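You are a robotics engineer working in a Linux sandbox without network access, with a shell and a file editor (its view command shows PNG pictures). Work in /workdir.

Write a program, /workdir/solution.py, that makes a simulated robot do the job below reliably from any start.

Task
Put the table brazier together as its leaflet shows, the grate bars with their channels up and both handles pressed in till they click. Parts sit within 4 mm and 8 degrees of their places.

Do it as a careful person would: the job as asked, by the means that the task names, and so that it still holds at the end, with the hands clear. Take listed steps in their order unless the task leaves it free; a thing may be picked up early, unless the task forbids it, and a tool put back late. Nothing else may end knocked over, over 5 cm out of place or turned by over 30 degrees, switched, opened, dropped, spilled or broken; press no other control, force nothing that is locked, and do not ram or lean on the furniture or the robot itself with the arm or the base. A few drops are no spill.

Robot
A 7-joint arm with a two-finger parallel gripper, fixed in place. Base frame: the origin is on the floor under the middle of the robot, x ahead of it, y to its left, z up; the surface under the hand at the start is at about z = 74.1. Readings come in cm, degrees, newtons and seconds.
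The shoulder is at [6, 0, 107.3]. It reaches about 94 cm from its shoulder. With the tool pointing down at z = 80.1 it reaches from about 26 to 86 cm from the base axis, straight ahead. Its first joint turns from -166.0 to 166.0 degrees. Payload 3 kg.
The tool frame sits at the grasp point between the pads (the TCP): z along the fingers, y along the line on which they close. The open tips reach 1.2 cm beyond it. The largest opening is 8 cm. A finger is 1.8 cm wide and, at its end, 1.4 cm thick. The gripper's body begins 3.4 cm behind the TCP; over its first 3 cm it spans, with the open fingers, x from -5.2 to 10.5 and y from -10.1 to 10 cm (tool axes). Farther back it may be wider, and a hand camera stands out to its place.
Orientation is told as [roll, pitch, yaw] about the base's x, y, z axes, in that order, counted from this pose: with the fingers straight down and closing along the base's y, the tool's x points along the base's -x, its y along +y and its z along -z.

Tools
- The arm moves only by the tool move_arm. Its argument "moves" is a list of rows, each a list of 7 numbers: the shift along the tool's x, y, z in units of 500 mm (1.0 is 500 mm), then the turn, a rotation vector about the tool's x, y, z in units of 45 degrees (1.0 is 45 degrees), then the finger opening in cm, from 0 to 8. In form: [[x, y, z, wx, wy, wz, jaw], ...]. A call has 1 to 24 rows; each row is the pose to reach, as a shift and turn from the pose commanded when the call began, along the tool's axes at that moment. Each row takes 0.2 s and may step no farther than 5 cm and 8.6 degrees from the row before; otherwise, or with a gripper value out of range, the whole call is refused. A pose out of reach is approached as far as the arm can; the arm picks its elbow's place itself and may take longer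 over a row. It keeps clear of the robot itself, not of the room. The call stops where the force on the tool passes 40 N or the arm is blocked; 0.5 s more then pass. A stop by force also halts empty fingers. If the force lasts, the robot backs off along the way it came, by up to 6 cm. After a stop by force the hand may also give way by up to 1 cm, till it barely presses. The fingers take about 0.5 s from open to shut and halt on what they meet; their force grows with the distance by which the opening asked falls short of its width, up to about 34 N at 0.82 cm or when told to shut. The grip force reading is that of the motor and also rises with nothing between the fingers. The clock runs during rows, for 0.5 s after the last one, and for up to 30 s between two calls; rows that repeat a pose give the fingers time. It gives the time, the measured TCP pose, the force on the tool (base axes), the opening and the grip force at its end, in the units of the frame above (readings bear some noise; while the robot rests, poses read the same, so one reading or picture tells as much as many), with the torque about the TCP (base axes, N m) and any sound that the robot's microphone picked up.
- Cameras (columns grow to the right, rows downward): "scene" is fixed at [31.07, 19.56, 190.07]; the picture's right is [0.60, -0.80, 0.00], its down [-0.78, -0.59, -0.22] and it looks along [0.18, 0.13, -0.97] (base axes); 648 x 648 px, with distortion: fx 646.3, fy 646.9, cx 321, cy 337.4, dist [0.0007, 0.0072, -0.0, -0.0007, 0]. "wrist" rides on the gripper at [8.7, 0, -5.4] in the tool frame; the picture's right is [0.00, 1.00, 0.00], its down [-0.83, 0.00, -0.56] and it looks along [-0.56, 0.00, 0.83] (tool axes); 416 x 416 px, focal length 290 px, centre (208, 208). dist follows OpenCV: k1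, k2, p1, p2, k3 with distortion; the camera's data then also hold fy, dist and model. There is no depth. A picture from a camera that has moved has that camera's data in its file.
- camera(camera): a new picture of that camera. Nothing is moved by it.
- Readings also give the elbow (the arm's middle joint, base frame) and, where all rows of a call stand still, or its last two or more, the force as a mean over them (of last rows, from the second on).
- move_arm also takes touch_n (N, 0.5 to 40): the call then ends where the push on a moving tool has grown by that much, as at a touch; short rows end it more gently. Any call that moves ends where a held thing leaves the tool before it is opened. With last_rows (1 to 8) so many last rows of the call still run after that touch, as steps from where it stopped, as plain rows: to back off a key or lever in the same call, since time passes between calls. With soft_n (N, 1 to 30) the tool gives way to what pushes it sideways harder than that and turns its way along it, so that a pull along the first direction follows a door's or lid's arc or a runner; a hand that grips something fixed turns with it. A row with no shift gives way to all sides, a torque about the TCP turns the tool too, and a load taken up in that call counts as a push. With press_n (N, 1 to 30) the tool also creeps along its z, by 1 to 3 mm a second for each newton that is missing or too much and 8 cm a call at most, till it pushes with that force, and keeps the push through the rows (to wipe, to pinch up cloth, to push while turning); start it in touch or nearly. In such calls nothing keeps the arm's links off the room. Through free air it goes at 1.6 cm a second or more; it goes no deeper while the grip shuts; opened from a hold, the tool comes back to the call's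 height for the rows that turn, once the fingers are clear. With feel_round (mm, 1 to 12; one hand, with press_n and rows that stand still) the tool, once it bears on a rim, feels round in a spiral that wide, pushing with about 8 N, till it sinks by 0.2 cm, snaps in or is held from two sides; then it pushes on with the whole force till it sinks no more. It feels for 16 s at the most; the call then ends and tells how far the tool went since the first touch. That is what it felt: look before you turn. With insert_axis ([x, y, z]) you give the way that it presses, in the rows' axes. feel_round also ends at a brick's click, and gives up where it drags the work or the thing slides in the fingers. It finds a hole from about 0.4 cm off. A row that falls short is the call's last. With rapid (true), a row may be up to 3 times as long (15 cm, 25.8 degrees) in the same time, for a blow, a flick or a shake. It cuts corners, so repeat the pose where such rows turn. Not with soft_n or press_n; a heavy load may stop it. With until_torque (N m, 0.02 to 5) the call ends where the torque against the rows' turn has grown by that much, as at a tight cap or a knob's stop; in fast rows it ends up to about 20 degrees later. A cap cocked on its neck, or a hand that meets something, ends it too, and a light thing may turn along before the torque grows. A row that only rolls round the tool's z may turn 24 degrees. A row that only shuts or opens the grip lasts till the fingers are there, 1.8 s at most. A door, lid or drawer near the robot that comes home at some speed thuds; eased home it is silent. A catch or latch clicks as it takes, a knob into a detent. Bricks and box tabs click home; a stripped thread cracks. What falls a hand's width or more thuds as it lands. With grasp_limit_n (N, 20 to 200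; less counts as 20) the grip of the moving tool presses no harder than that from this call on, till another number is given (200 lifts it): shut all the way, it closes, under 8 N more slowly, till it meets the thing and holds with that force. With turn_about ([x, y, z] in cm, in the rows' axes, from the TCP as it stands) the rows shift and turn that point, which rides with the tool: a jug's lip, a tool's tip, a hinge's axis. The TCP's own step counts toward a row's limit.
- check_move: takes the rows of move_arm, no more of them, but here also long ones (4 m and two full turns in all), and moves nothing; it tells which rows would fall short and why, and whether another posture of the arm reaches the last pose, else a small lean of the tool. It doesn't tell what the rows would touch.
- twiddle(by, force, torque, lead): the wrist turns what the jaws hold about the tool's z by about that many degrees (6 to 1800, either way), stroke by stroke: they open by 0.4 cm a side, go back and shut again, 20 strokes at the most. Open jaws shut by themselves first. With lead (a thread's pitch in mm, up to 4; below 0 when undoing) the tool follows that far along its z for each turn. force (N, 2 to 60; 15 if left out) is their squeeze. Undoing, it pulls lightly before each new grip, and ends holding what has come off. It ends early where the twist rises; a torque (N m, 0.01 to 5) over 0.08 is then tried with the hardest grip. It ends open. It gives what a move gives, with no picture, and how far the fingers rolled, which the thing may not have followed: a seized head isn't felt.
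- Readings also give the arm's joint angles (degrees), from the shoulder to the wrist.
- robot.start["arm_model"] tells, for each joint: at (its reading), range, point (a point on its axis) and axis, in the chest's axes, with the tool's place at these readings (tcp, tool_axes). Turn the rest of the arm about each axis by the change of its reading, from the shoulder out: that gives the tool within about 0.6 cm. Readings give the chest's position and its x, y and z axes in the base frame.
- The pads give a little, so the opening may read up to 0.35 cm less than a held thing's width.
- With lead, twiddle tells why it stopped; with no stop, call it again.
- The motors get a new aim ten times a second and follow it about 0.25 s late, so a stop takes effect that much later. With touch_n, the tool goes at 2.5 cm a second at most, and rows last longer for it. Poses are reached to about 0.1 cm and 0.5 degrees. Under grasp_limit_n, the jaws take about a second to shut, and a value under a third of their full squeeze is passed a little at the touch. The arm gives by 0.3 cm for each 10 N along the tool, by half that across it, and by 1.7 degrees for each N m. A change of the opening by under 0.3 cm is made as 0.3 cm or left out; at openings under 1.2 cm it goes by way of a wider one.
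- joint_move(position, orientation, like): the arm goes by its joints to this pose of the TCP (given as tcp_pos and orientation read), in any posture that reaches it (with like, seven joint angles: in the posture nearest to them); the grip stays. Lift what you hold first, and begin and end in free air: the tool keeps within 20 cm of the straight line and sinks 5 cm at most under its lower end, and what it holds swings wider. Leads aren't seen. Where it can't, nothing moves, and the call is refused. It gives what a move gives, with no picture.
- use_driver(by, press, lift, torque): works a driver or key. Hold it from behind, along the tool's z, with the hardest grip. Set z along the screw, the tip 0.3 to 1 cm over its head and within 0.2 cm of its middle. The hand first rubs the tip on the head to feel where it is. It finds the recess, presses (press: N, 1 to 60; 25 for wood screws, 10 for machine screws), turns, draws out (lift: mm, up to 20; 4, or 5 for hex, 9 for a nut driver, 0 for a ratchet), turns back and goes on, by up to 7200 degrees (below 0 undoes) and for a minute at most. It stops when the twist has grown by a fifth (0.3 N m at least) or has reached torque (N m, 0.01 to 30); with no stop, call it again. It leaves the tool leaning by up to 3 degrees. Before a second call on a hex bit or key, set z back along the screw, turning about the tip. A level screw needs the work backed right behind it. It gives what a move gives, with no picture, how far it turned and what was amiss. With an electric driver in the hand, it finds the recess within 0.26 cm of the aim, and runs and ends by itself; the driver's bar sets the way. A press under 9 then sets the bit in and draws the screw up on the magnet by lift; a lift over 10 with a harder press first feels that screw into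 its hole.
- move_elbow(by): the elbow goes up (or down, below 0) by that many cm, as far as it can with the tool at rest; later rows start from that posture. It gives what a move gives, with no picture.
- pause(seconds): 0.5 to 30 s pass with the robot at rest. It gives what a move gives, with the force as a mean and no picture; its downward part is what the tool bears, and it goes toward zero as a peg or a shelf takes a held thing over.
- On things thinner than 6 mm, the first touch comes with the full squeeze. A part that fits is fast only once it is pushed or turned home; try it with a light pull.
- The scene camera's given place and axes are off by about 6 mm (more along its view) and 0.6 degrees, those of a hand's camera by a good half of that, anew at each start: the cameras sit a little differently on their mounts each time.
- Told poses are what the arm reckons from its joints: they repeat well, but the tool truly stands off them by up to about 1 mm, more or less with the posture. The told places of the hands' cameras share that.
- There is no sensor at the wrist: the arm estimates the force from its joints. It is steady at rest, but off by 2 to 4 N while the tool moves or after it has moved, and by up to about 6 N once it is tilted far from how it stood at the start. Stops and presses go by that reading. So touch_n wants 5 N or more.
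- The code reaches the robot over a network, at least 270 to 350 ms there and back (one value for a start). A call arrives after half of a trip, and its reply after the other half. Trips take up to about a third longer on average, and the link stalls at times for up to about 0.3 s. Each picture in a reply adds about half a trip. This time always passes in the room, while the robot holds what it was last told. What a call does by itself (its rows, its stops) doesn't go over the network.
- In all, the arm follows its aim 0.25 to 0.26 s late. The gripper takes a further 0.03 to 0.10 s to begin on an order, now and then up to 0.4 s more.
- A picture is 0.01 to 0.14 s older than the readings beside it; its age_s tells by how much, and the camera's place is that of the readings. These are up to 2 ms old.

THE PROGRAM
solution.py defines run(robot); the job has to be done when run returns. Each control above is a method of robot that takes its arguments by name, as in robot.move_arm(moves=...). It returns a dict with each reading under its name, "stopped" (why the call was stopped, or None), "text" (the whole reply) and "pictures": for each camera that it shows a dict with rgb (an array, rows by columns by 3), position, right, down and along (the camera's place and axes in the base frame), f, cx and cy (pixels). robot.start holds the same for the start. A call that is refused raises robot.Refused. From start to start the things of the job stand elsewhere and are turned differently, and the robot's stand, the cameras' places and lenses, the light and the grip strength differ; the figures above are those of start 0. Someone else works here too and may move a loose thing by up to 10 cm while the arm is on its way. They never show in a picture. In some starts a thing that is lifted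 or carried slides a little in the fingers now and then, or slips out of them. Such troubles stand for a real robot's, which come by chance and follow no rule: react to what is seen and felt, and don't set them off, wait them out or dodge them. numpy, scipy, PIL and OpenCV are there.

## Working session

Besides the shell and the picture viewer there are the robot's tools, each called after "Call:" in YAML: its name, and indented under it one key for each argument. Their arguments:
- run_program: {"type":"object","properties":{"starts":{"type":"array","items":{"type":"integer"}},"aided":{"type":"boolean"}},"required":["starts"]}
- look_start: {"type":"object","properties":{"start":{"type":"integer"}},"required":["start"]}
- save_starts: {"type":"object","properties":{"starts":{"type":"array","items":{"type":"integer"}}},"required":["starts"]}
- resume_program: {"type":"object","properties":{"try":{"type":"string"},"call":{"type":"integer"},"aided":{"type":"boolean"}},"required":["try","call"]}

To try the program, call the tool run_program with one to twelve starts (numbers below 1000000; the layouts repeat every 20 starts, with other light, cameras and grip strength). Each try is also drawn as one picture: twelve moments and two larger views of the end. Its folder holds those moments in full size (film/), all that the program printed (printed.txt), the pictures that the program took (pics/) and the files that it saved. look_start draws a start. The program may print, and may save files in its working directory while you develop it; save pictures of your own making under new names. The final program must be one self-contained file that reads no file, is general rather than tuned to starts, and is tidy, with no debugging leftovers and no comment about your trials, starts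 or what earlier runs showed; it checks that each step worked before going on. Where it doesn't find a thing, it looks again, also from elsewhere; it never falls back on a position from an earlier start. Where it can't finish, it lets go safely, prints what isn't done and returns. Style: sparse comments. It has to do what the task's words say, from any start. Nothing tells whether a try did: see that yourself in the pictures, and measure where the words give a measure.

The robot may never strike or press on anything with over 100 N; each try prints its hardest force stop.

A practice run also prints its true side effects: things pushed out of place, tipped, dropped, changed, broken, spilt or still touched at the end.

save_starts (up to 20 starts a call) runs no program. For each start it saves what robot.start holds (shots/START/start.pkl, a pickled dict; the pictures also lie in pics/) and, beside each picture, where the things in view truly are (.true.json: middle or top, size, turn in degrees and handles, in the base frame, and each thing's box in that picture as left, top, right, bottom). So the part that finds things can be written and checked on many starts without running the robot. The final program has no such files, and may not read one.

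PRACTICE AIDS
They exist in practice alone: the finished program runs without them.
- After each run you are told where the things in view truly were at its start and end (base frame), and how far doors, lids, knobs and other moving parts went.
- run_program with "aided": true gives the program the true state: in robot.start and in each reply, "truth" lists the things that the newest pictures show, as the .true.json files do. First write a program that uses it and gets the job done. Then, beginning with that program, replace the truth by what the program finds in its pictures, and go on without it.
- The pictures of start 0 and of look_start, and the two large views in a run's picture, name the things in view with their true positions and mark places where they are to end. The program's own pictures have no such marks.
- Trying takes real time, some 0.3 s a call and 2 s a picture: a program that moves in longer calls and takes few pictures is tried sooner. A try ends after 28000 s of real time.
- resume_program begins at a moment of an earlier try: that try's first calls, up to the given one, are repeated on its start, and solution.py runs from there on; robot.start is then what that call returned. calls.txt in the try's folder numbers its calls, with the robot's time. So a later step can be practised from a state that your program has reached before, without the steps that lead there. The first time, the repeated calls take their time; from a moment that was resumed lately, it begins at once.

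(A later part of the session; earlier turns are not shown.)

```bash
cd /workdir && sed -n 283,372p src/g_job.py; cat pk.py; cat dev/lib.py | head -80
```

```text
    def check_hold(self):
        """Finds how the part sits in the fingers: it may be askew, or have slid."""
        if not self.arm.squeezes():
            raise Slip("the fingers are empty")
        part, pinch, view = self.held, self.pinch, self.look()
        kind, screens = part.kind.plain(), [(PAN.shape, self.bench.pan.pose)]
        frame = view.tool @ self.hold @ pinch.frame
        askew = np.degrees(np.arcsin((self.hold @ pinch.frame)[1, 2]))
        rolls, sigma = [askew], [0.15, 0.01, 0.15, 0.1, 2, 0.1]
        if pinch.round or self.arm.opening > pinch.width + 0.03:
            rolls = range(-14, 15, 2) if pinch.round else np.linspace(askew, 0, int(abs(askew) / 4) + 1)
            sigma = [0.15, 0.05, 0.15, 3, 2, 0.3]
        starts = [frame @ turn(x=roll) @ inv(pinch.frame) for roll in rolls]
        before = starts[len(starts) // 2]
        pads = view.tool @ shift(z=0.5)
        local = inv(pads) @ before
        slides = inv(local) @ shift(z=0.45) @ grid((0.3, 0.1), 0, (0.55, 0.08), 0, (9, 1)) @ local
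        starts += [search(kind, before, [view], slides, 3, screens)[0][1]]
        starts += [pads @ shift(z=z) @ local for z in (0.3, 0.6)]

        def merit(T):
            x, _, z, _, pitch, _ = untwist(inv(pads) @ T @ inv(local))
            return support(kind, T, [view], screens) - 0.02 * (3 * abs(x) + max(z, -4 * z) + abs(pitch) / 8)

        part.pose = max((fit(kind, T, [view], sigma, screens, (4, 2.5, 1.5)) for T in starts), key=merit)
        log_fit("hold", part, before, [view], screens, support(kind, part.pose, [view], screens))  #dev
        self.hold = inv(view.tool) @ part.pose
        return view

    # -- taking

    def choose(self, place, shoves=4, strays=True):
        """The loose part that is easiest to bring to a place, and the grip for it. Strays go first."""
        bench, goal = self.bench, self.bench.pan.pose @ place.pose
        loose = bench.candidates(place, strays)
        if not loose:
            raise Mishap(f"no {place.kind.name} was found")
        limit, part, grip = np.inf, loose[0], None
        for rank, other in enumerate(loose):
            cost, found = bench.plan(other, goal, limit - rank)
            if found:
                limit, part, grip = cost + rank, other, found
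        if (grip is None or grip.awkward) and shoves and self.make_room(part, goal, limit):
            return self.choose(place, shoves - 1, strays)
        if grip is None and part.stray and strays:
            return self.choose(place, shoves, False)
        if grip is None:
            self.doubts.append(part.centre)
            raise Mishap(f"the hand can't get at the {place.kind.name}")
        log("plan", limit, grip.pinch.tilt, untwist(grip.hand @ DOWN)[[0, 2, 4]])  #dev
        return part, grip

    def make_room(self, part, goal, limit):
        if part.mounted:
            return (part.kind is COMB or np.linalg.norm(part.centre - SHOULDER) > 80) and self.pull_tray(part.kind)
        return self.widen_gap(part) or self.push(part, goal, limit) or self.drag(part, goal, limit)

    def widen_gap(self, part):
        """Moves the combs' tray and the pan apart if a part has fallen between them."""
        bench = self.bench
        space = bench.before_leaflets(bench.pan.points).min() - 1
        widened = bench.in_front(part) and not bench.set_back and (
            self.pull_tray(COMB) or space > 1 and self.slide_pan(min(space, 6.5)))
        if widened:
            self.review(part.centre)
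        return widened

    def slide_pan(self, distance):
        bench, shove = self.bench, self.bench.pan_push(distance)
        if shove:
            log("NOTE slide pan", distance, tilt_of(shove[0].tool @ DOWN))  #dev
            start = bench.pan.pose
            short = self.sweep(*shove, force=30) - shove[1]
            bench.move_pan(shift(*short) @ start @ shift(y=distance))
            self.find_pan_again()
            log("NOTE pan went", untwist(inv(start) @ bench.pan.pose))  #dev
            bench.set_back += (inv(start) @ bench.pan.pose)[1, 3]
            bench.set_back *= bench.set_back > 1
            self.reviewed = None
        return bool(shove)

    def push(self, part, goal, limit):
        """Pushes a part to where the hand gets at it; false if the fingers don't get behind it."""
        shove = self.bench.clearing(part, goal, limit, self.bench.pushing)
        if shove:
            move, way = shove
            log("NOTE push", part.kind.name, way, limit, tilt_of(move.tool @ DOWN))  #dev
            gone = self.sweep(move, way + 0.4 * unit(way), force=10)
            part.pose = shift(*gone - 0.4 * unit(gone)) @ part.pose
# pk.py run call... : pictures of an unlogged run ; pk.py run : the call pattern
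import sys,glob,json
from PIL import Image,ImageDraw
d=glob.glob('runs/'+sys.argv[1])[0]
C=[l.split() for l in open(d+'/calls.txt')]
calls=[int(c[0]) for c in C if c[-1]=='camera']
fs=sorted(glob.glob(f'{d}/pics/*.png'),key=lambda f:int(f.split('/')[-1].split('_')[0]))[-len(calls):]
if len(sys.argv)==2:
    print(' '.join(f"{n}:{','.join('%.0f'%x for x in json.load(open(f[:-3]+'json'))['position'])}" for n,f in zip(calls,fs)))
else:
    ns=[max(c for c in calls if c<=int(a)) for a in sys.argv[2:]];cols=min(3,len(ns)) if len(ns)<7 else 4;S=416 if cols<4 else 320
    W=Image.new('RGB',(S*cols,S*-(-len(ns)//cols)))
    for i,n in enumerate(ns):
        im=Image.open(fs[calls.index(n)]).convert('RGB').point(lambda v:255*(v/255)**.7).resize((S,S));ImageDraw.Draw(im).text((4,4),str(n),fill=(255,255,0));W.paste(im,(S*(i%cols),S*(i//cols)))
    W.save('v/a.png')
import glob,pickle,json,sys,time
for f in sorted(glob.glob('/workdir/src/*.py')): exec(compile(open(f).read(),f,'exec'))
np.set_printoptions(precision=2,suppress=True,linewidth=200)
def truth(s):
    seen={}
    for c in('scene','wrist'):
        for t in json.load(open(f'/workdir/shots/{s}/pics/000_{c}.true.json'))['things']: seen[(t['name'],tuple(t['centre']))]=t
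    return list(seen.values())
def overlay(v,items,S=832,bx=None,screens=(),g=.7,text=''):
    x0,y0,w=bx or (0,0,v.size[0]);k=S/w
    im=cv2.resize((255*(v.rgb[y0:y0+w,x0:x0+w]/255.)**g).astype(np.uint8),(S,S),interpolation=cv2.INTER_CUBIC)
    for it in items:
        e=Edges(v,it[0],it[1],[s for s in screens if s[1] is not it[1]])
        if len(e):
            for p in e.trace(it[1])[1]: cv2.circle(im,tuple(int(x) for x in ((p+.5-[x0,y0])*k-.5)*16),14,it[2] if len(it)>2 else (0,255,0),-1,cv2.LINE_AA,4)
    cv2.putText(im,text,(4,16),0,.55,(255,255,0),2)
    return im
def sheet(ims,out='/workdir/v/a.png',n=3):
    ims=list(ims)+[0*ims[0]]*(-len(ims)%n)
    cv2.imwrite(out,np.vstack([np.hstack(ims[i:i+n]) for i in range(0,len(ims),n)])[...,::-1])
def log(*a): print(*[round(float(x), 2) if isinstance(x, (float, np.floating)) else x for x in a])
def load(d):
    st,pics=pickle.load(open(f'/workdir/{d}/pics.pkl','rb'));err={'scene':np.eye(4),'wrist':np.eye(4)};V={};tr={}
    for tag,cam,p,o,t in pics:
        V.setdefault(tag,[]).append(View(p,cam,err,o))
        for x in t or []: tr[(x['name'],tuple(x['centre']))]=x
    return st,V,err,list(tr.values())
def states(run,name='states'):
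    fh=open(glob.glob('/workdir/runs/'+run)[0]+'/%s.pkl'%name,'rb');S=[]
    while True:
        try: S.append(pickle.load(fh))
        except EOFError: return S
PL=PLACES
def bench_of(st):
    K={k.name:k for k in (*KIT,*STANDS.values())};b=Bench(st['frame'],st['leaflets']);b.pan.pose=st['pan']
    b.homes=[T for n,T in st.get('homes',()) if n=='firebrick']
    b.set_back=st.get('set_back',0.)
    b.stands=[Part(K[n],T) for n,T in st['rails']]
    for n,T,place,*more in st['parts']:
        b.parts.append(Part(K[n],T,*more));b.parts[-1].place=next((p for p in PL if p.name==place),None)
    return b
```

View /workdir/runs/054_start213/film.png

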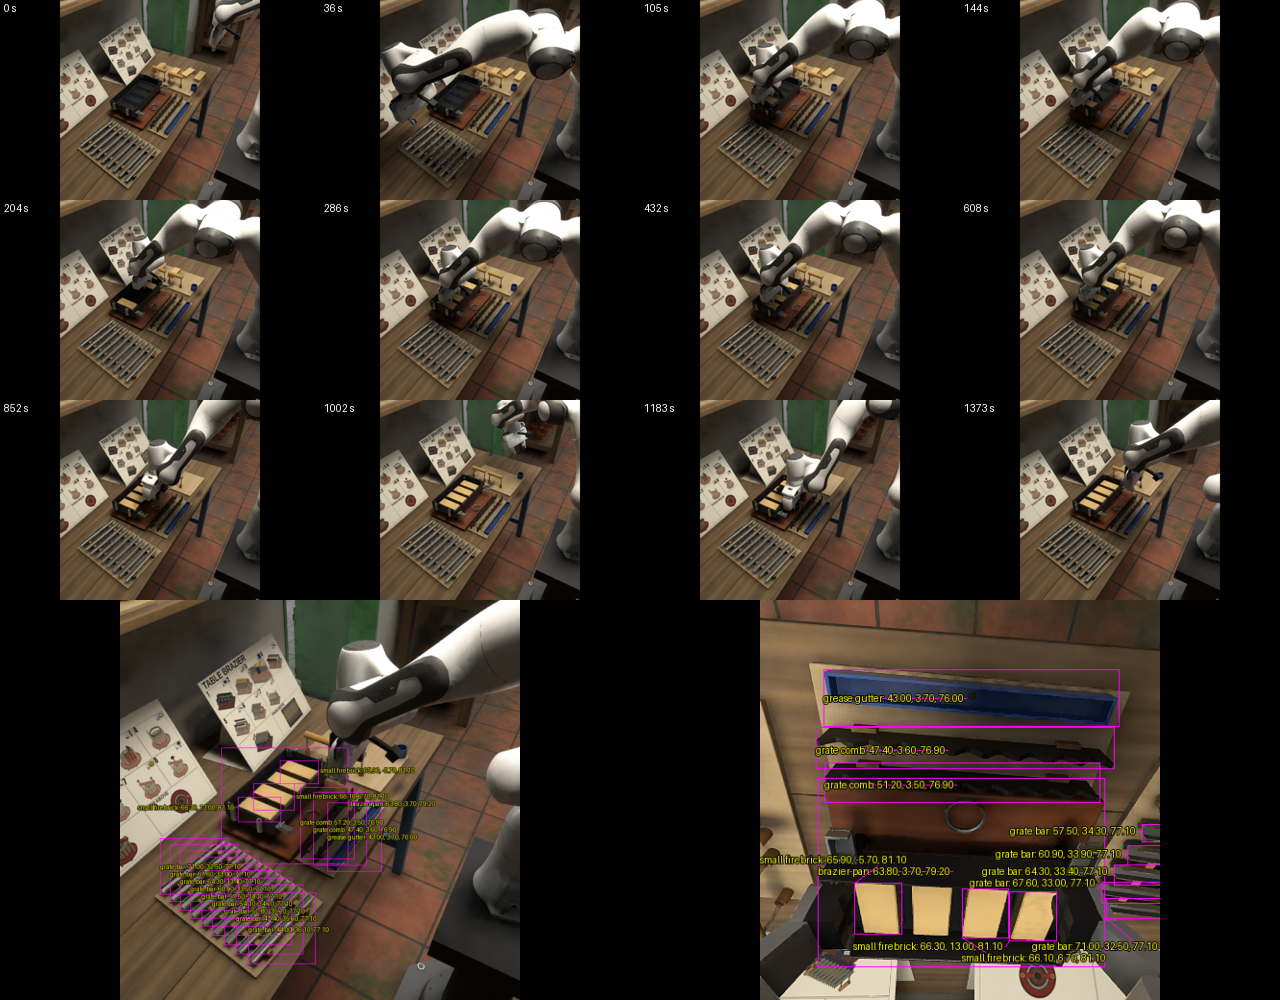

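```bash
cd /workdir && sed -n '95,135p' runs/054_start213/calls.txt | cut -c1-160; python3 pk.py 054_start213 120 125 131 143 155 157 162 174 186 192 237 242
```

```text
95 221.7 s camera
96 223.6 s move_arm
97 223.9 s camera
98 225.9 s move_arm
99 227.8 s move_arm
100 229.8 s move_arm
101 232.1 s move_arm
102 233.7 s move_arm
103 235.4 s move_arm
104 241.2 s move_arm
105 241.6 s camera
106 244.6 s move_arm
107 245.1 s camera
108 247.7 s move_arm
109 248.0 s camera
110 250.6 s move_arm
111 251.0 s camera
112 254.3 s move_arm
113 254.6 s camera
114 267.2 s move_arm
115 270.3 s move_arm
116 271.8 s move_arm
117 274.1 s move_arm
118 274.4 s camera
119 280.1 s move_arm
120 280.6 s camera
121 282.9 s move_arm
122 284.1 s move_arm
123 286.4 s move_arm
124 288.2 s move_arm
125 288.6 s camera
126 291.0 s move_arm
127 292.1 s move_arm
128 294.5 s move_arm
129 299.9 s move_arm
130 301.8 s move_arm
131 302.2 s camera
132 304.6 s move_arm
133 305.6 s move_arm
134 307.9 s move_arm
135 315.0 s move_arm
```

View /workdir/v/a.png

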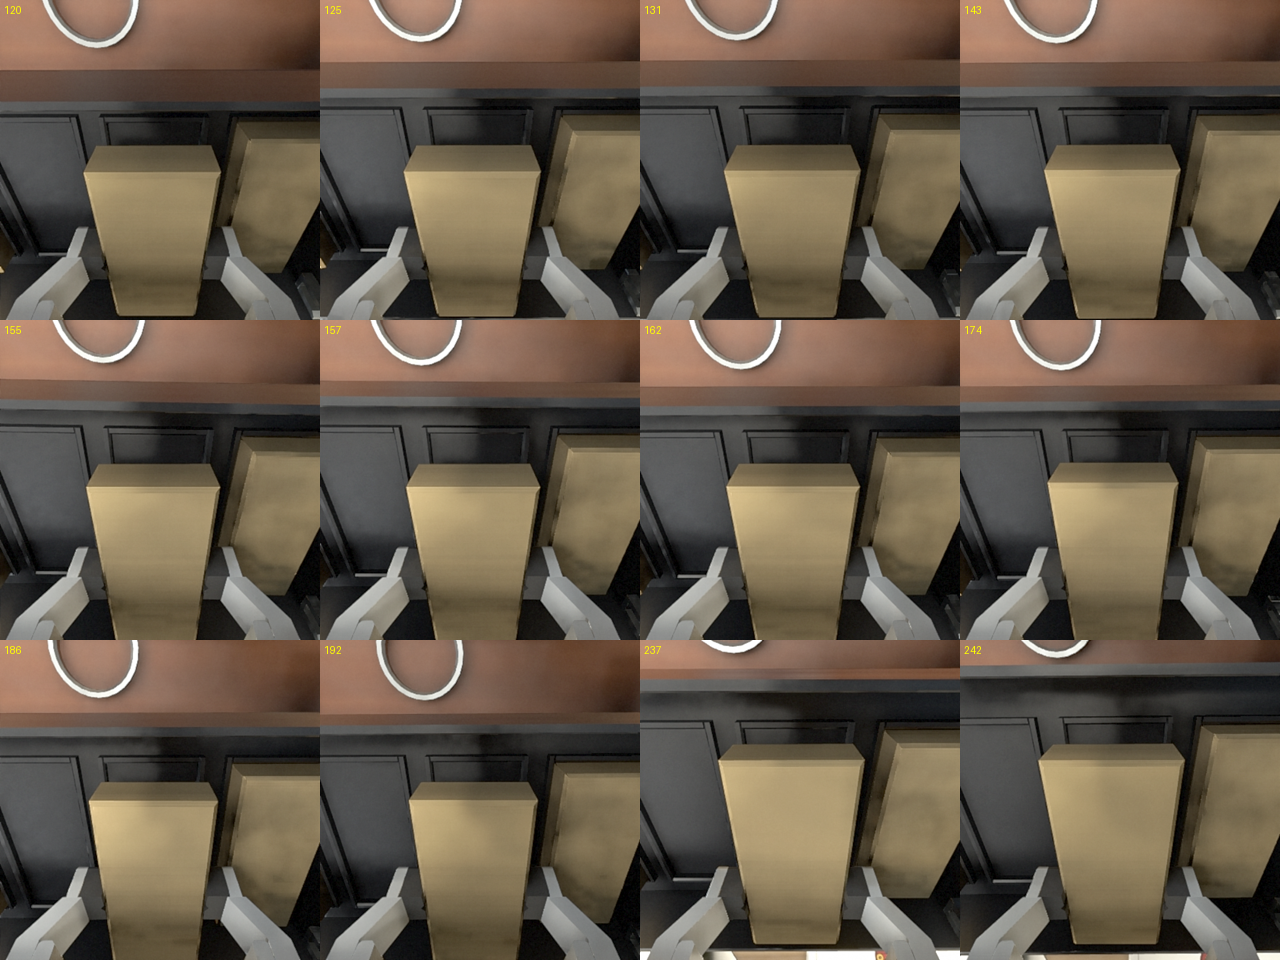

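```bash
cd /workdir && cat src/c_view.py
```

```text
# ---------------------------------------------------------------- pictures

MOUNT = np.array([[0, -0.827, -0.5622, 8.63], [1, 0, 0, 0], [0, -0.5622, 0.827, -5.3], [0, 0, 0, 1]])
DIRECTIONS = 12


class View:
    """A picture. `errors` holds, for each camera, how it truly sits against its told place."""

    def __init__(self, picture, camera, errors, opening=8.0):
        self.camera, self.errors, self.opening = camera, errors, opening
        self.told = shift(*picture["position"])
        axes = np.array([picture[k] for k in ("right", "down", "along")], float).T
        self.told[:3, :3] = Rotation.from_matrix(axes).as_matrix()
        self.tool = self.told @ inv(MOUNT) if camera == "wrist" else None
        self.focal = np.array([picture["f"], picture.get("fy", picture["f"])])
        self.centre = np.array([picture["cx"], picture["cy"]]) - 0.5
        rgb = np.ascontiguousarray(picture["rgb"], dtype=np.uint8)
        if picture.get("dist") is not None:
            K = np.diag([*self.focal, 1.0])
            K[:2, 2] = self.centre
            rgb = cv2.undistort(rgb, K, np.array(picture["dist"], float))
        self.rgb = rgb
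        self.image = cv2.GaussianBlur(rgb.astype(np.float32), (0, 0), 0.6)
        self.size = np.array(rgb.shape[1::-1])
        self._maps, self._rise = {}, (None, None)

    @property
    def pose(self):
        return self.told @ self.errors[self.camera]

    def pixels(self, local):
        return local[..., :2] / np.maximum(local[..., 2:], 0.1) * self.focal + self.centre

    def project(self, points):
        return self.pixels(carry(inv(self.pose), points))

    def rays(self, pixels):
        flat = (pixels - self.centre) / self.focal
        return unit(np.concatenate([flat, np.ones_like(flat[..., :1])], -1) @ self.pose[:3, :3].T)

    def inside(self, pixels, margin=3):
        return ((pixels > margin) & (pixels < self.size - 1 - margin)).all(-1)

    def sample(self, pixels, image=None):
        grid = np.asarray(pixels, np.float32)
        flat = grid.reshape(len(grid), -1, 2)
        out = cv2.remap(self.image if image is None else image, flat[..., 0], flat[..., 1],
                        cv2.INTER_LINEAR, borderMode=cv2.BORDER_REPLICATE)
        return out.reshape(grid.shape[:-1] + out.shape[2:])

    def fingers(self):
        if self.tool is None:
            return []
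        return [(FINGER, self.tool @ turn(z=a) @ shift(y=self.opening / 2)) for a in (0, 180)]

    def clear(self, points, screens=(), fingers=True):
        """Which points are in the picture and behind none of the (shape, pose) screens."""
        local = carry(inv(self.pose), points)
        free = (local[:, 2] > 2) & self.inside(self.pixels(local))
        for shape, T in list(screens) + (self.fingers() if fingers else []):
            back = inv(T)
            grown = 0.1 if shape is FINGER else -0.02
            free[free] = ~shape.hides(carry(back, points[free]), carry(back, self.pose[:3, 3]), grown)
        return free

    def tint_rise(self, cue, slack):
        if self._rise[0] != (cue, slack):
            self._rise = (cue, slack), rising(cue(*np.moveaxis(self.image, 2, 0)), slack / 2)
        return self._rise[1]

    def edge_maps(self, slack):
        """For each direction, how much of an edge lies within `slack` pixels, in hundredths."""
        if slack not in self._maps:
            gx, gy = (cv2.Sobel(self.image, cv2.CV_32F, *d, scale=1 / 8) for d in ((1, 0), (0, 1)))
            light = cv2.GaussianBlur(self.image.mean(2), (0, 0), 2) + 40
            xx, xy, yy = ((a * b).sum(2) / light ** 2 for a, b in ((gx, gx), (gx, gy), (gy, gy)))
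            maps = []
            for a in np.arange(DIRECTIONS) * np.pi / DIRECTIONS:
                c, s = float(np.cos(a)), float(np.sin(a))
                power = c * c * xx + 2 * c * s * xy + s * s * yy
                m = power / (power + 0.05 ** 2) * (power / (xx + yy + 1e-9)) ** 6
                m = cv2.dilate(m, np.ones((2 * int(slack / 2) + 1,) * 2, np.uint8))
                m = cv2.GaussianBlur(m, (0, 0), slack / 2)
                maps.append(np.rint(100 * m - 50 * cv2.blur(m, (21, 21))).astype(np.int8))
            self._maps[slack] = np.array(maps)
        return self._maps[slack]


class Edges:
    """The edges of a shape that one picture shows."""

    def __init__(self, view, shape, T, screens=(), cue=None):
        index, out = shape.facing(carry(inv(T), view.pose[:3, 3]))
        free = view.clear(carry(T, shape.points[index]), screens, shape is not FINGER)
        self.view, self.cue, self.out = view, cue, out[free]
        self.points, self.tangents = shape.points[index[free]], shape.tangents[index[free]]
        rays = unit(self.points - carry(inv(T), view.pose[:3, 3]))
        self.crosswise = abs((unit(np.cross(rays, self.tangents)) * unit(np.cross(rays, [1, 0, 0]))).sum(1)) < 0.9

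    def __len__(self):
        return len(self.points)

    def trace(self, T):
        """Camera coordinates, pixels, picture normals, and whether these point off the shape."""
        M = inv(self.view.pose) @ T
        local = carry(M, self.points)
        pixels = self.view.pixels(local)
        along, out = (self.view.pixels(local + 0.01 * d @ M[:3, :3].T) - pixels
                      for d in (self.tangents, self.out))
        normals = unit(np.c_[-along[:, 1], along[:, 0]])
        return local, pixels, normals, np.sign((out * normals).sum(1))

    def match(self, T, spread):
        """For each point the likeliest colour step across it: its offset in pixels and its weight."""
        local, pixels, normals, outward = self.trace(T)
        s = np.arange(-np.ceil(2.5 * spread) - 1, np.ceil(2.5 * spread) + 1.01, 0.5)
        line = pixels[:, None] + s[:, None] * normals[:, None]
        side = np.c_[normals[:, 1], -normals[:, 0]][:, None]
        profile = sum(self.view.sample(line + k * side) for k in (-1.5, 0, 1.5)) / 3
        slope = np.linalg.norm(profile[:, 2:] - profile[:, :-2], axis=2)
        a, b, c = slope[:, :-2], slope[:, 1:-1], slope[:, 2:]
        peak = (b > a) & (b >= c)
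        offsets = s[2:-2] + np.where(peak, 0.25 * (c - a) / np.maximum(2 * b - a - c, 1e-6), 0)
        power = (b / (profile[:, 2:-2].mean(2) + 40)) ** 2
        likely = peak * power / (power + 0.05 ** 2) * np.exp(-0.5 * (offsets / spread) ** 2)
        if self.cue:
            tint = self.cue(*np.moveaxis(profile, 2, 0))
            fall = (tint[:, :-4] - tint[:, 4:]) * outward[:, None]
            likely *= np.where(outward[:, None] == 0, 0.7, 0.55 + 0.45 * np.tanh(5 * fall))
        best = np.arange(len(self)), likely.argmax(1)
        return local, normals, offsets[best], likely[best]

    def scores(self, T, poses, slack):
        """How well each of the poses near T lies on picture edges, summed for long and cross edges."""
        _, _, normals, outward = self.trace(T)
        way = np.round(np.arctan2(normals[:, 1], normals[:, 0]) * DIRECTIONS / np.pi).astype(int)
        M = (inv(self.view.pose) @ poses).astype(np.float32)
        sums = np.zeros((2, len(poses)))
        for k, group in enumerate((~self.crosswise, self.crosswise)):
            use = np.flatnonzero(group)
            if len(use):
                use = use[np.linspace(0, len(use) - 1, min(len(use), 120)).astype(int)]
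                local = self.points[use] @ M[:, :3, :3].transpose(0, 2, 1) + M[:, None, :3, 3]
                at = np.clip(self.view.pixels(local).round(), 0, self.view.size - 1).astype(int)
                u, v = at[..., 0], at[..., 1]
                score = self.view.edge_maps(slack)[way[use] % DIRECTIONS, v, u] / 100
                if self.cue:
                    rise = self.view.tint_rise(self.cue, slack)[v, u]
                    score = score - (rise * (normals * outward[:, None])[use]).sum(-1)
                sums[k] = score.mean(1) * group.sum()
        return sums


def rising(tint, blur):
    """The direction in which a tint rises, of length near 1 at a clear step."""
    smooth = cv2.GaussianBlur(tint, (0, 0), blur)
    g = np.dstack([cv2.Sobel(smooth, cv2.CV_32F, *d, scale=0.3 * blur) for d in ((1, 0), (0, 1))])
    return g / np.sqrt((g ** 2).sum(2, keepdims=True) + 0.25)


def grid(*axes):
    """Poses for all combinations of (reach, step) along x, y, z and about x, y, z."""
    ticks = [np.arange(-round(a[0] / a[1]), round(a[0] / a[1]) + 1) * a[1] if a else [0] for a in axes]
    d = np.array(list(itertools.product(*ticks, *[[0]] * (6 - len(axes)))), float)
    poses = np.tile(np.eye(4), (len(d), 1, 1))
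    poses[:, :3, 3] = d[:, :3]
    poses[:, :3, :3] = Rotation.from_rotvec(d[:, 3:], degrees=True).as_matrix()
    return poses


def visible(kind, T, views, screens):
    return [e for e in (Edges(v, kind.shape, T, screens, kind.cue) for v in views) if len(e)]


def search(kind, T, views, offsets, slack, screens=(), count=1):
    """The few of these offsets from a pose that suit the pictures best, each with its score."""
    edges = visible(kind, T, views, screens)
    if not edges:
        return [(0.0, T)]
    counts = sum(np.array([(~e.crosswise).sum(), e.crosswise.sum()]) for e in edges)
    score = 1 / (counts + 8) @ sum(e.scores(T, T @ offsets, slack) for e in edges)
    corners = offsets[:, :3, :3] @ box(*kind.half, (0, kind.height)).T + offsets[:, :3, 3:]
    found = []
    for _ in range(count):
        best = score.argmax()
        found.append((score[best], T @ offsets[best]))
        score[abs(corners - corners[best]).max((1, 2)) < 0.45] = -9
    return found


def pulls(edges, T, spread):
    """Weighted misses, and how they change with the shape's pose and with the camera's."""
    local, normals, miss, weight = edges.match(T, spread)
    g = normals * edges.view.focal / local[:, 2:]
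    g = np.c_[g, -(g * local[:, :2]).sum(1) / local[:, 2]]
    own = g @ (inv(edges.view.pose) @ T)[:3, :3]
    J = np.c_[own, np.radians(np.cross(edges.points, own)), -g, -np.radians(np.cross(local, g))]
    root = np.sqrt(weight) / max(spread, 1.2)
    return miss * root, J * root[:, None]


def fit(kind, T, views, sigma, screens=(), spreads=(3, 2, 1.3, 0.9), prior=None):
    """Moves a pose onto the pictures' edges; sigma is how far it is expected to be from the prior."""
    prior = T if prior is None else prior
    stiff = 1 / np.array(sigma, float) ** 2
    for spread in spreads:
        edges = visible(kind, T, views, screens)
        for _ in range(3):
            H, b = np.diag(stiff), -stiff * untwist(inv(prior) @ T)
            for e in edges:
                miss, J = pulls(e, T, spread)
                H, b = H + J[:, :6].T @ J[:, :6], b + J[:, :6].T @ miss
            T = T @ twist(np.linalg.solve(H, b))
    return T


def support(kind, T, views, screens=(), cross_weight=4.0):
    """From 0 to 1: how much of the long edges and of the cross edges the pictures bear out."""
    edges = visible(kind, T, views, screens)
    if not edges:
        return 0.0
    weight = np.concatenate([e.match(T, 1.3)[3] for e in edges])
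    cross = np.concatenate([e.crosswise for e in edges])
    share = np.where(cross, min(cross_weight, (~cross).sum() / max(cross.sum(), 1)), 1.0)
    return float((weight * share).sum() / (share.sum() + 3))


def exposure(kind, T, views, screens):
    """How much of a part the pictures show, counted in whole views of it."""
    return sum(map(len, visible(kind, T, views, screens))) / len(kind.shape.facing(np.array([9, 12, 30]))[0])


def evidence(kind, T, views, screens):
    """Above zero where the pictures speak for a pose, and the more so the more they show of it."""
    chance = 0.45 if kind is HANDLE else 0.55
    return (support(kind.plain(), T, views, screens) - chance) * exposure(kind, T, views, screens)


def settle(kind, T, views, offsets, sigma, screens=(), count=2, slack=3):
    """The pose near T that the pictures bear out best, with its support."""
    starts = [T] + [S for _, S in search(kind, T, views, offsets, slack, screens, count)]
    fits = [fit(kind, S, views, sigma, screens, (3, 1.8, 1.1)) for S in starts]
    quality, T = max(((support(kind, S, views, screens), S) for S in fits), key=first)
    alike = [(support(kind, T @ shift(x), views, screens) - 0.015, T @ shift(x)) for x in kind.repeats]
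    return max([(quality, T)] + alike, key=first)


def calibrate(kind, T, views, sigma, camera_sigma, spreads=(3, 2, 1.3, 0.9, 0.7)):
    """Fits how the camera truly sits, together with a thing's pose. The fingers count as marks."""
    errors, camera = views[0].errors, views[0].camera
    stiff, prior = 1 / np.r_[sigma, camera_sigma] ** 2, T
    for spread in spreads:
        edges = visible(kind, T, views, ()) if kind else []
        marks = [(Edges(v, shape, pose), pose) for v in views for shape, pose in v.fingers()]
        for _ in range(3):
            H, b = np.diag(stiff), -stiff * np.r_[untwist(inv(prior) @ T), untwist(errors[camera])]
            for e, pose in [(e, T) for e in edges] + marks:
                miss, J = pulls(e, pose, spread)
                if pose is not T:
                    J[:, :6] = 0
                H, b = H + J.T @ J, b + J.T @ miss
            d = np.linalg.solve(H, b)
            T, errors[camera] = T @ twist(d[:6]), errors[camera] @ twist(d[6:])
    return T


def find_fingers(views):
    offsets = grid((1.2, 0.1), (1.2, 0.1), (1.2, 0.2))
    score = 0
    for v in views:
        for shape, pose in v.fingers():
            score += Edges(v, shape, pose).scores(pose, v.pose @ offsets @ inv(v.pose) @ pose, 3).sum(0)
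    views[0].errors["wrist"] = views[0].errors["wrist"] @ inv(offsets[np.argmax(score)])
    calibrate(None, np.eye(4), views, np.ones(6), [0.5] * 3 + [0.15] * 3)


class Plan:
    """A picture laid out on a level plane, in the axes of a frame."""

    CELL = 0.25

    def __init__(self, view, frame, x, y):
        X, Y = np.meshgrid(*(np.arange(*span(a), self.CELL) for a in (x, y)))
        points = carry(frame, np.dstack([X, Y, 0 * X]))
        coarse = view.clear(points[::2, ::2].reshape(-1, 3)).reshape(X[::2, ::2].shape).astype(np.uint8)
        known = cv2.resize(cv2.erode(coarse, np.ones((3, 3))), X.shape[::-1])
        known[len(known) // 2, known.shape[1] // 2] |= not known.any()
        left, top, width, height = cv2.boundingRect(known)
        crop = slice(top, top + height), slice(left, left + width)
        self.frame, self.points, self.known = frame, points[crop], known[crop] > 0
        self.image = view.sample(view.project(self.points))

    def outlines(self, kind, count):
        """The places where the outline of a kind stands out most."""
        rise = rising(kind.tint(*np.moveaxis(self.image, 2, 0)), 1.3) * self.known[..., None]
        n = int(np.hypot(*kind.half) / self.CELL) + 2

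        def score(yaw):
            R = turn(z=yaw)[:2, :2]
            cells = (kind.rim[:, :2] @ R.T / self.CELL).round().astype(int) + n
            kernel = np.zeros((2 * n + 1, 2 * n + 1, 2), np.float32)
            np.add.at(kernel, (cells[:, 1], cells[:, 0]), -kind.rim[:, 2:] @ R.T)
            return sum(cv2.filter2D(rise[..., k].copy(), -1, kernel[..., k].copy()) for k in (0, 1))

        step = 180 if kind is POT else 2.5 if kind.half[0] > 9 else 5
        return self.peaks(score, step, kind.half, count)

    def dark_patches(self, half, count):
        red = self.image[..., 0] / np.percentile(self.image[self.known][:, 0], 60)
        darkness = (np.clip(2.5 - 5 * red, -1, 1) * self.known).astype(np.float32)
        X, Y = np.meshgrid(*[np.arange(-75, 76) * self.CELL] * 2)

        def score(yaw):
            inside = (abs(carry(turn(z=-yaw), np.dstack([X, Y, 0 * X]))[..., :2]) < half).all(2)
            return cv2.filter2D(darkness, -1, (inside / inside.sum()).astype(np.float32))

        return self.peaks(score, 4, half, count)

    def peaks(self, score, step, half, count):
        scores = np.array([score(yaw) for yaw in np.arange(0, 180, step)])
        best, yaws = np.where(self.known, scores.max(0), -9), scores.argmax(0) * step
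        found = []
        for _ in range(count):
            i = np.unravel_index(best.argmax(), best.shape)
            T = level(self.points[i], yaw_of(self.frame) + yaws[i])
            found.append((best[i], T))
            best[(abs(carry(inv(T), self.points)[..., :2]) < np.add(half, 1)).all(2)] = -9
        return found
```

```bash
cd /workdir && cat t53.py; cat runs/054_start213/pics/$(ls runs/054_start213/pics | grep json | sed -n 5p); python3 pk.py 054_start213 95 97 105 109 118 194
```

```text
# every survey of the logged runs, replayed
__name__='x';exec(open('t52.py').read())
D=[d for g in sys.argv[3:] for d in sorted(glob.glob('runs/'+g)) if os.path.exists(d+'/states.pkl')]
for d in D[int(sys.argv[1])::int(sys.argv[2])]:
    S=states(d[5:]);lines=open(d+'/log.txt').read().split('\n')
    calls=[int(l.split()[0]) for l in open(d+'/calls.txt') if l.rstrip().endswith('camera')]
    fs=sorted(glob.glob(f'{d}/pics/*.png'),key=lambda f:int(f.split('/')[-1].split('_')[0]))[-len(calls):]
    for i,l in enumerate(lines):
        if l.startswith('NOTE survey'):
            n=int(re.search(r'mv#(\d+)',lines[i+1] if 'mv#' in lines[i+1] else lines[i+2]).group(1))
            st=[s for s in S if s['n']<n][-1];err=dict(st['errors']);V=[]
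            for c,f in [(c,f) for c,f in zip(calls,fs) if c>n][:11]:
                p=json.load(open(f[:-3]+'json'));p['rgb']=np.array(Image.open(f).convert('RGB'));V.append(View(p,'wrist',err,7.99))
            j=Job.__new__(Job);b=j.bench=bench_of(st);b.stands=[];b.parts=[p for p in b.parts if p.place or p.stray]
            if not (b.lacks(BAR)): continue
            b.parts+=[Part(k,shift(900+i*50)) for k in (POT,GUTTER,HANDLE) for i in range(2)]
            need={k:KIT[k]-sum(p.kind is k for p in b.parts) for k in KIT};L.clear();j.take_stock(V);line=''
            for k in (BRICK,COMB,BAR):
                if need[k]<=0: continue
                acc=[a[2] for a in L if a[0]=='stock' and a[1]==k.name]
                line+=' %s %d/%d %.2f'%(k.name[-3:],len(acc),need[k],min(acc+[1]))+' ['+' '.join('%.2f%s'%(a[4],'*' if a[4] in acc else '') for a in L if 'beside' in a[0] and a[1]==k.name)+']'
            print(d[5:],n,line,flush=True)
{"position": [37.66, -1.24, 117.83], "right": [0.0425, 0.9991, -0.0029], "down": [0.8828, -0.0362, 0.4685], "along": [0.468, -0.0224, -0.8835], "f": 289.5, "cx": 208.0, "cy": 208.0, "age_s": 0.084}
```

View /workdir/v/a.png

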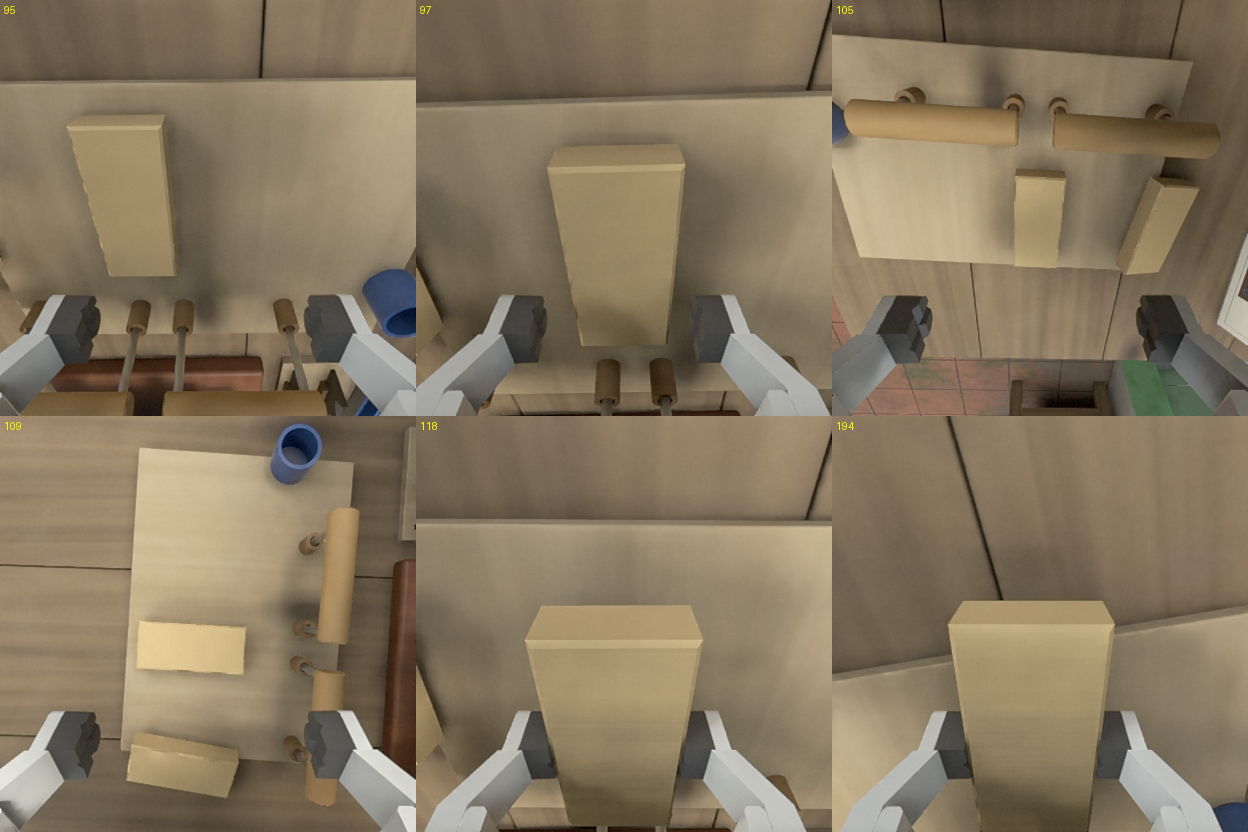

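```bash
cd /workdir && cat src/e_arm.py && sed -n 1,140p src/b_parts.py
```

```text
# ---------------------------------------------------------------- the arm

DOWN = turn(y=180)
SHOULDER = np.array([6.0, 0.0, 107.3])
REACH = 71.2


class Mishap(Exception):
    """A step did not go as planned."""


class Upset(Mishap):
    """Things near the hand may have moved."""


class Slip(Upset):
    """The part has left the fingers."""


class Stuck(Mishap):
    """The arm can't get there in its present posture."""


def azimuth(point):
    return np.degrees(np.arctan2(point[1] - SHOULDER[1], point[0] - SHOULDER[0]))


def from_flange(T):
    return (SHOULDER - T[:3, 3]) @ T[:3, :3] + [0, 0, 20.7]


def wrist_turn(T):
    """How far the last joint is from the middle of its range."""
    x, y, _ = from_flange(T)
    return wrap(np.degrees(np.arctan2(y, x)) - 45)


def stretch(T):
    """The distance from the shoulder to the wrist."""
    x, y, z = from_flange(T)
    return np.hypot(z, np.hypot(x, y) - 8.8)


def heading_of(T):
    """The tool's turn about the plumb line, counted on as the wrist winds."""
    R = T @ DOWN
    guess = wrist_turn(T) + azimuth(T[:3, 3]) + 45
    return guess + wrap(np.degrees(np.arctan2(R[1, 0] - R[0, 1], R[0, 0] + R[1, 1])) - guess)


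def between(A, B, shares):
    """Tool poses on the way from A to B, turning the way that the wrist allows."""
    a, b = (np.r_[T[:3, 3], heading_of(T), untwist(turn(z=-heading_of(T)) @ T @ DOWN)[3:]] for T in (A, B))
    return [level(v[:3], v[3]) @ turn(*v[4:]) @ DOWN for v in (a + t * (b - a) for t in shares)]


def looking(target, yaw, slant, distance):
    """The tool pose whose camera looks at a point, heading `yaw` and `slant` off the plumb line."""
    camera = level(target, yaw) @ turn(y=34.2 - slant) @ DOWN @ shift(*-MOUNT[:3, 3]) @ MOUNT
    return camera @ shift(z=-distance) @ inv(MOUNT)


class Arm:
    def __init__(self, robot):
        self.robot, self.jaw, self.heard = robot, 8.0, ""
        self.note(robot.start)
        self.aim = self.pose

    def note(self, reading):
        self.reading, self.opening = reading, reading["opening"]
        self.heard += str(reading.get("heard") or "")
        self.force = np.array(reading.get("mean force", reading["force"]))
        self.pose = shift(*reading["tcp_pos"])
        self.pose[:3, :3] = Rotation.from_euler("xyz", reading["orientation"], degrees=True).as_matrix()
        self.pose = self.pose @ DOWN

    def send(self, poses, jaws=None, **options):
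        back = inv(self.aim)
        rows = [[*map(float, untwist(back @ T) / [50, 50, 50, 45, 45, 45]), float(jaw)]
                for T, jaw in zip(poses, jaws or [self.jaw] * len(poses))]
        self.note(self.robot.move_arm(moves=rows, **options))
        self.jaw = rows[-1][6]
        miss = untwist(inv(poses[-1]) @ self.pose)
        stopped = self.reading["stopped"]
        log_move(self, len(rows), miss, options)  #dev
        # Joint friction leaves small misses; making up for more than half of one overshoots.
        self.aim = self.pose if stopped or np.linalg.norm(miss[:3]) > 1 else poses[-1] @ twist(miss / 2)
        if stopped and "left the tool" in stopped:
            raise Slip("the part slipped out of the fingers")
        if np.linalg.norm(miss / [1, 1, 1, 5, 5, 5]) > 0.4 and any("out of reach" in key for key in self.reading):
            raise Stuck("the arm fell short")
        return stopped

    def follow(self, *targets, jaw=None, pace=4.4):
        """Goes through free air by way of the targets, slowing down at each."""
        self.jaw = self.jaw if jaw is None else jaw
        rows, last = [], self.aim
        for target in targets:
            way = between(last, target, np.linspace(0, 1, 5))
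            step = untwist(inv(way[0]) @ way[1]) * 4
            need = max(np.linalg.norm(step[:3]) / pace, np.linalg.norm(step[3:]) / 8)
            speeds = np.r_[0.35, 0.7, np.ones(max(0, int(np.ceil(need - 2)))), 0.7, 0.35] if need > 0.2 else [1]
            leg = between(last, target, np.cumsum(speeds) / np.sum(speeds))
            if rows and len(rows[-1]) + len(leg) <= 24:
                rows[-1] += leg
            else:
                rows += [leg[i:i + 24] for i in range(0, len(leg), 24)]
            last = target
        for call in rows:
            if self.send(call):
                raise Upset("the hand met something on its way")

    def feel(self, target, speed, force):
        """Goes straight to the target; true if something was touched on the way."""
        n = int(np.clip(np.ceil(np.linalg.norm((target - self.aim)[:3, 3]) / speed / 0.2), 1, 24))
        return self.send(between(self.aim, target, np.arange(1, n + 1) / n), touch_n=force)

    def unwind(self, top):
        """Goes up to free air in front of the robot, and into the plain posture with the elbow up."""
        heading = azimuth(self.pose[:3, 3])
        home = level([*SHOULDER[:2], top + 4], heading) @ shift(44) @ DOWN
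        with contextlib.suppress(self.robot.Refused):
            self.note(self.robot.move_elbow(by=15))
        for target in (above(self.aim, top - self.aim[2, 3]), home):
            with contextlib.suppress(Stuck):
                self.follow(target, pace=3)
        if self.pose[2, 3] > top - 1:
            with contextlib.suppress(self.robot.Refused):
                self.note(self.robot.joint_move(position=home[:3, 3].tolist(), orientation=[0, 0, heading],
                                                like=[heading, -5, 0, 143, 0, 42, 0]))
        self.aim = self.pose

    def rub(self, way, force):
        """Presses down on what the fingertips touch and takes it along; gives the way gone."""
        start = self.pose
        for _ in range(3):
            left = way - (self.aim - start)[:3, 3] * [1, 1, 0]
            steps = np.r_[np.zeros(4), np.linspace(0, 1, 20)]
            if not self.send([shift(*t * left) @ self.aim for t in steps], press_n=force):
                break
        self.aim = self.pose
        return (self.pose - start)[:3, 3] * [1, 1, 0]

    def wriggle(self):
        """Feels round, pressing lightly downward, till what is held sinks in."""
        self.send([self.aim] * 3, press_n=8, feel_round=2, insert_axis=[float(c) for c in -self.aim[2, :3]])
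        self.aim = self.pose

    def ease(self):
        self.send([above(self.pose, 0.03)])

    def grip(self, jaw):
        if self.send([self.aim] * 2, [jaw] * 2):
            self.send([self.aim] * 2, [jaw] * 2)

    def squeezes(self):
        return self.jaw == 0 and self.opening > 0.2 and self.reading["grip_force"] > 5


# ---------------------------------------------------------------- the kit
# The pan's frame: on the bench under the middle of its board, x to the right, y to the back.
# A part's frame: the middle of its foot, x along its length.

BOARD, FLOOR, RIM, TRAY = 2.0, 5.9, 9.9, 0.9
MIDDLE, DRAIN = 2.28, -7.92
BAYS = (-9.3, -3.1, 3.1, 9.3)
SLOTS, SLOT_FLOOR = (MIDDLE + 5.9, MIDDLE - 5.9), 8.1
BRACKET, SOCKET, SOCKET_FLOOR = 7.8, 14.6, 6.65
NOTCH, GRATE, BAR_MIDDLE, GRIP = 2.42, 10.55, 1.29, 7.6


def pan_shape():
    front, back, walls = MIDDLE - 7.3, MIDDLE + 7.3, (5.55, RIM)
    whole = [box(15.58, 10.63, (0, 1.83)), box(13.6, (front + 0.3, back - 0.3), (5.55, FLOOR)),
             box(13.6, (front, front + 0.3), walls), box(13.6, (back - 0.3, back), walls),
             rod(2.37, 2, (1.83, 2.63), (0, DRAIN))]
    half = [box((13.6, 13.9), (front, back), walls), box((10.8, 12.9), (DRAIN - 1.55, front), (7.4, BRACKET)),
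            box((12.65, 12.9), (DRAIN - 1.33, DRAIN + 1.33), (BRACKET, 8.7))]
    lines = [hoop(2.06, 2.63, (0, DRAIN))]
    for s in (-1, 1):
        half += [rod(0.71, 2, (6.47, RIM), (SOCKET, MIDDLE + 4 * s)),
                 box((10.8, 12.9), (DRAIN + 1.33 * s, DRAIN + 1.55 * s), (BRACKET, 8.7))]
        for y in SLOTS:
            cheek = [(0.3, FLOOR), (0.75, FLOOR), (0.75, RIM), (0.46, RIM), (0.3, RIM - 0.4)]
            half.append(prism([(y + s * a, b) for a, b in cheek], 0, (12.85, 13.6)))
        for x in BAYS[2:]:
            half += [box((x + 2.37 * s, x + 2.57 * s), (MIDDLE - 5.38, MIDDLE + 5.38), (FLOOR, 6.4)),
                     box((x - 2.37, x + 2.37), (MIDDLE + 5.18 * s, MIDDLE + 5.38 * s), (FLOOR, 6.4))]
    half += [box((12.85, 13.6), (y - 0.3, y + 0.3), (FLOOR, SLOT_FLOOR)) for y in SLOTS]
    return Shape(whole + both_ends(half), lines, step=0.6)


def comb_shape():
    teeth = [prism([(x - 1.27, NOTCH), (min(x + 1.27, 13.5), NOTCH), (min(x + 0.22, 13.5), 3.47),
                    (x - 0.22, 3.47)], 1, 0.25) for x in np.arange(1.5, 14, 3)]
    return Shape([box(13.5, 0.25, (0, NOTCH))] + both_ends(teeth))


def bar_shape():
    side = [prism([(0.17, 0), (0.85, 0.6), (0.7, 0.7), (0.14, 0.13)], 0, 9.5),
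            prism([(0.85, 0.6), (0.85, 1.47), (0.7, 1.47), (0.7, 0.7)], 0, 9.5)]
    keel = prism([(0.17, 0), (0.14, 0.13), (-0.14, 0.13), (-0.17, 0)], 0, 9.5)
    return Shape(side + [s * [1, -1, 1] for s in side] + [keel])


def gutter_shape():
    walls = [box(12.5, (0.91 * s, 1.2 * s), (0.27, 1.77)) for s in (-1, 1)]
    return Shape([box(12.5, 1.2, (0, 0.27))] + walls + both_ends([box((12.21, 12.5), 0.91, (0.27, 1.77))]))


def handle_shape():
    grip = np.vstack([rod(1.05, 0, 4.57, (0, GRIP)), rod(0.92, 0, 4.69, (0, GRIP))])
    leg = np.vstack([rod(0.3, 2, (0.24, GRIP), (4, 0)), rod(0.13, 2, (0, 1), (4, 0))])
    return Shape([grip] + both_ends([leg]))


def bright(r, g, b):
    return np.log(r + g + 40) / 0.25


def dark(r, g, b):
    return -np.log(2 * r + g + 40) / 0.5


def blue(r, g, b):
    return (b - r) / (r + b + 30) / 0.35


def grey(r, g, b):
    return -abs(b - r) / (r + b + 30) / 0.15


def orange(r, g, b):
    return (np.minimum(r, 1.4 * g) - b) / (r + b + 60) / 0.14


class Kind:
    """A kind of part: its model, the tint that sets it off, its bounding blocks and footprint."""

    def __init__(self, name, shape, tint, half, height, blocks=None, repeats=()):
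        self.name, self.shape, self.tint, self.half, self.height = name, shape, tint, half, height
        self.repeats = repeats  # shifts along its length after which it looks much the same
        self.cue = None if tint is bright else tint
        self.middle = np.array([0, 0, GRIP if tint is orange else height / 2])
        blocks = blocks or [box(*half, (0, height))]
        self.blocks = np.array([[(b.max(0) + b.min(0)) / 2, (b.max(0) - b.min(0)) / 2] for b in blocks])
        if half[0] == half[1]:
            a = np.arange(48) * np.pi / 24
            self.rim = np.c_[np.cos(a), np.sin(a), np.cos(a), np.sin(a)] * [*half, 1 / 48, 1 / 48]
        else:
            ends = min(0.4, 2 * half[1] / half[0])
            self.rim = np.array([row for t in np.linspace(-0.95, 0.95, 60) for s in (-1, 1) for row in (
                [t * half[0], s * half[1], 0, s * (1 - ends) / 120],
                [s * half[0], t * half[1], s * ends / 120, 0])])

    def plain(self):
        """The same kind, to be seen against any ground."""
        other = copy.copy(self)
        other.cue = None
        return other


PAN = Kind("pan", pan_shape(), dark, (13.9, 7.3), RIM, [
    box(15.7, 10.75, (0, BOARD)), box(13.9, (MIDDLE - 7.3, MIDDLE + 7.3), (0, FLOOR + 0.5)),
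    box(13.9, (MIDDLE - 7.3, MIDDLE - 7), (0, RIM)), box(13.9, (MIDDLE + 7, MIDDLE + 7.3), (0, RIM)),
    *both_ends([box((13.6, 15.3), (MIDDLE - 7.3, MIDDLE + 7.3), (0, RIM)),
                box((10.8, 12.9), (DRAIN - 1.55, MIDDLE - 7.3), (7.4, 8.7))])])
BRICK = Kind("firebrick", Shape([box(5, 2.2, (0, 1.87))]), bright, (5, 2.2), 2.0)
POT = Kind("grease pot", Shape([rod(1.9, 2, (0.05, 3.17))], [hoop(1.58, 3.17)]), blue, (1.9, 1.9), 3.2)
GUTTER = Kind("gutter", gutter_shape(), blue, (12.5, 1.2), 1.8)
COMB = Kind("comb", comb_shape(), dark, (13.5, 0.25), 3.45, repeats=(-3, 3))
BAR = Kind("grate bar", bar_shape(), grey, (9.5, 0.85), 1.5)
HANDLE = Kind("handle", handle_shape(), orange, (4.69, 1.0), GRIP + 1.05)
KIT = {BRICK: 4, POT: 1, GUTTER: 1, COMB: 2, BAR: 9, HANDLE: 2}

# What parts stand in on their trays, in the part's frame, and how high over the bench if not on the tray.
STANDS = {BAR: Kind("rack", None, None, (6.6, 2.1), 1.1, both_ends([box((5.4, 6.6), 2.1, (-1.2, 1.1))])),
          COMB: Kind("blocks", None, None, (14.5, 1.15), 1.6,
                     [box(14.5, 1.15, (-TRAY, -0.3)), *both_ends([box((8.4, 11), 0.9, (0, 1.6))])]),
          HANDLE: Kind("pegs", Shape(both_ends([rod(0.75, 2, (0, 3), (4, 0))])), None, (4.7, 0.7), 3.0,
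                       both_ends([box((3.3, 4.7), 0.7, (0, 3))]))}
STANDING = {BAR: 2.1}
NEIGHBOURS = {BAR: (-3.38, 3.38), COMB: (-3.7, 3.7)}
PEGGED = copy.copy(HANDLE)
PEGGED.shape = Shape(HANDLE.shape.solids + STANDS[HANDLE].shape.solids)

FINGER = Shape([box(0.86, (0, 0.938), (-0.53, 0.99)), box(0.86, (0.95, 1.44), (-0.53, 0.99))],
               blind=[prism([(0.8, -0.56), (1.6, -0.56), (1.5, -2.2), (2.7, -2.2)], 0, 0.9),
                      box(1.3, (0.9, 2.7), (-4, -2))], step=0.15)
```

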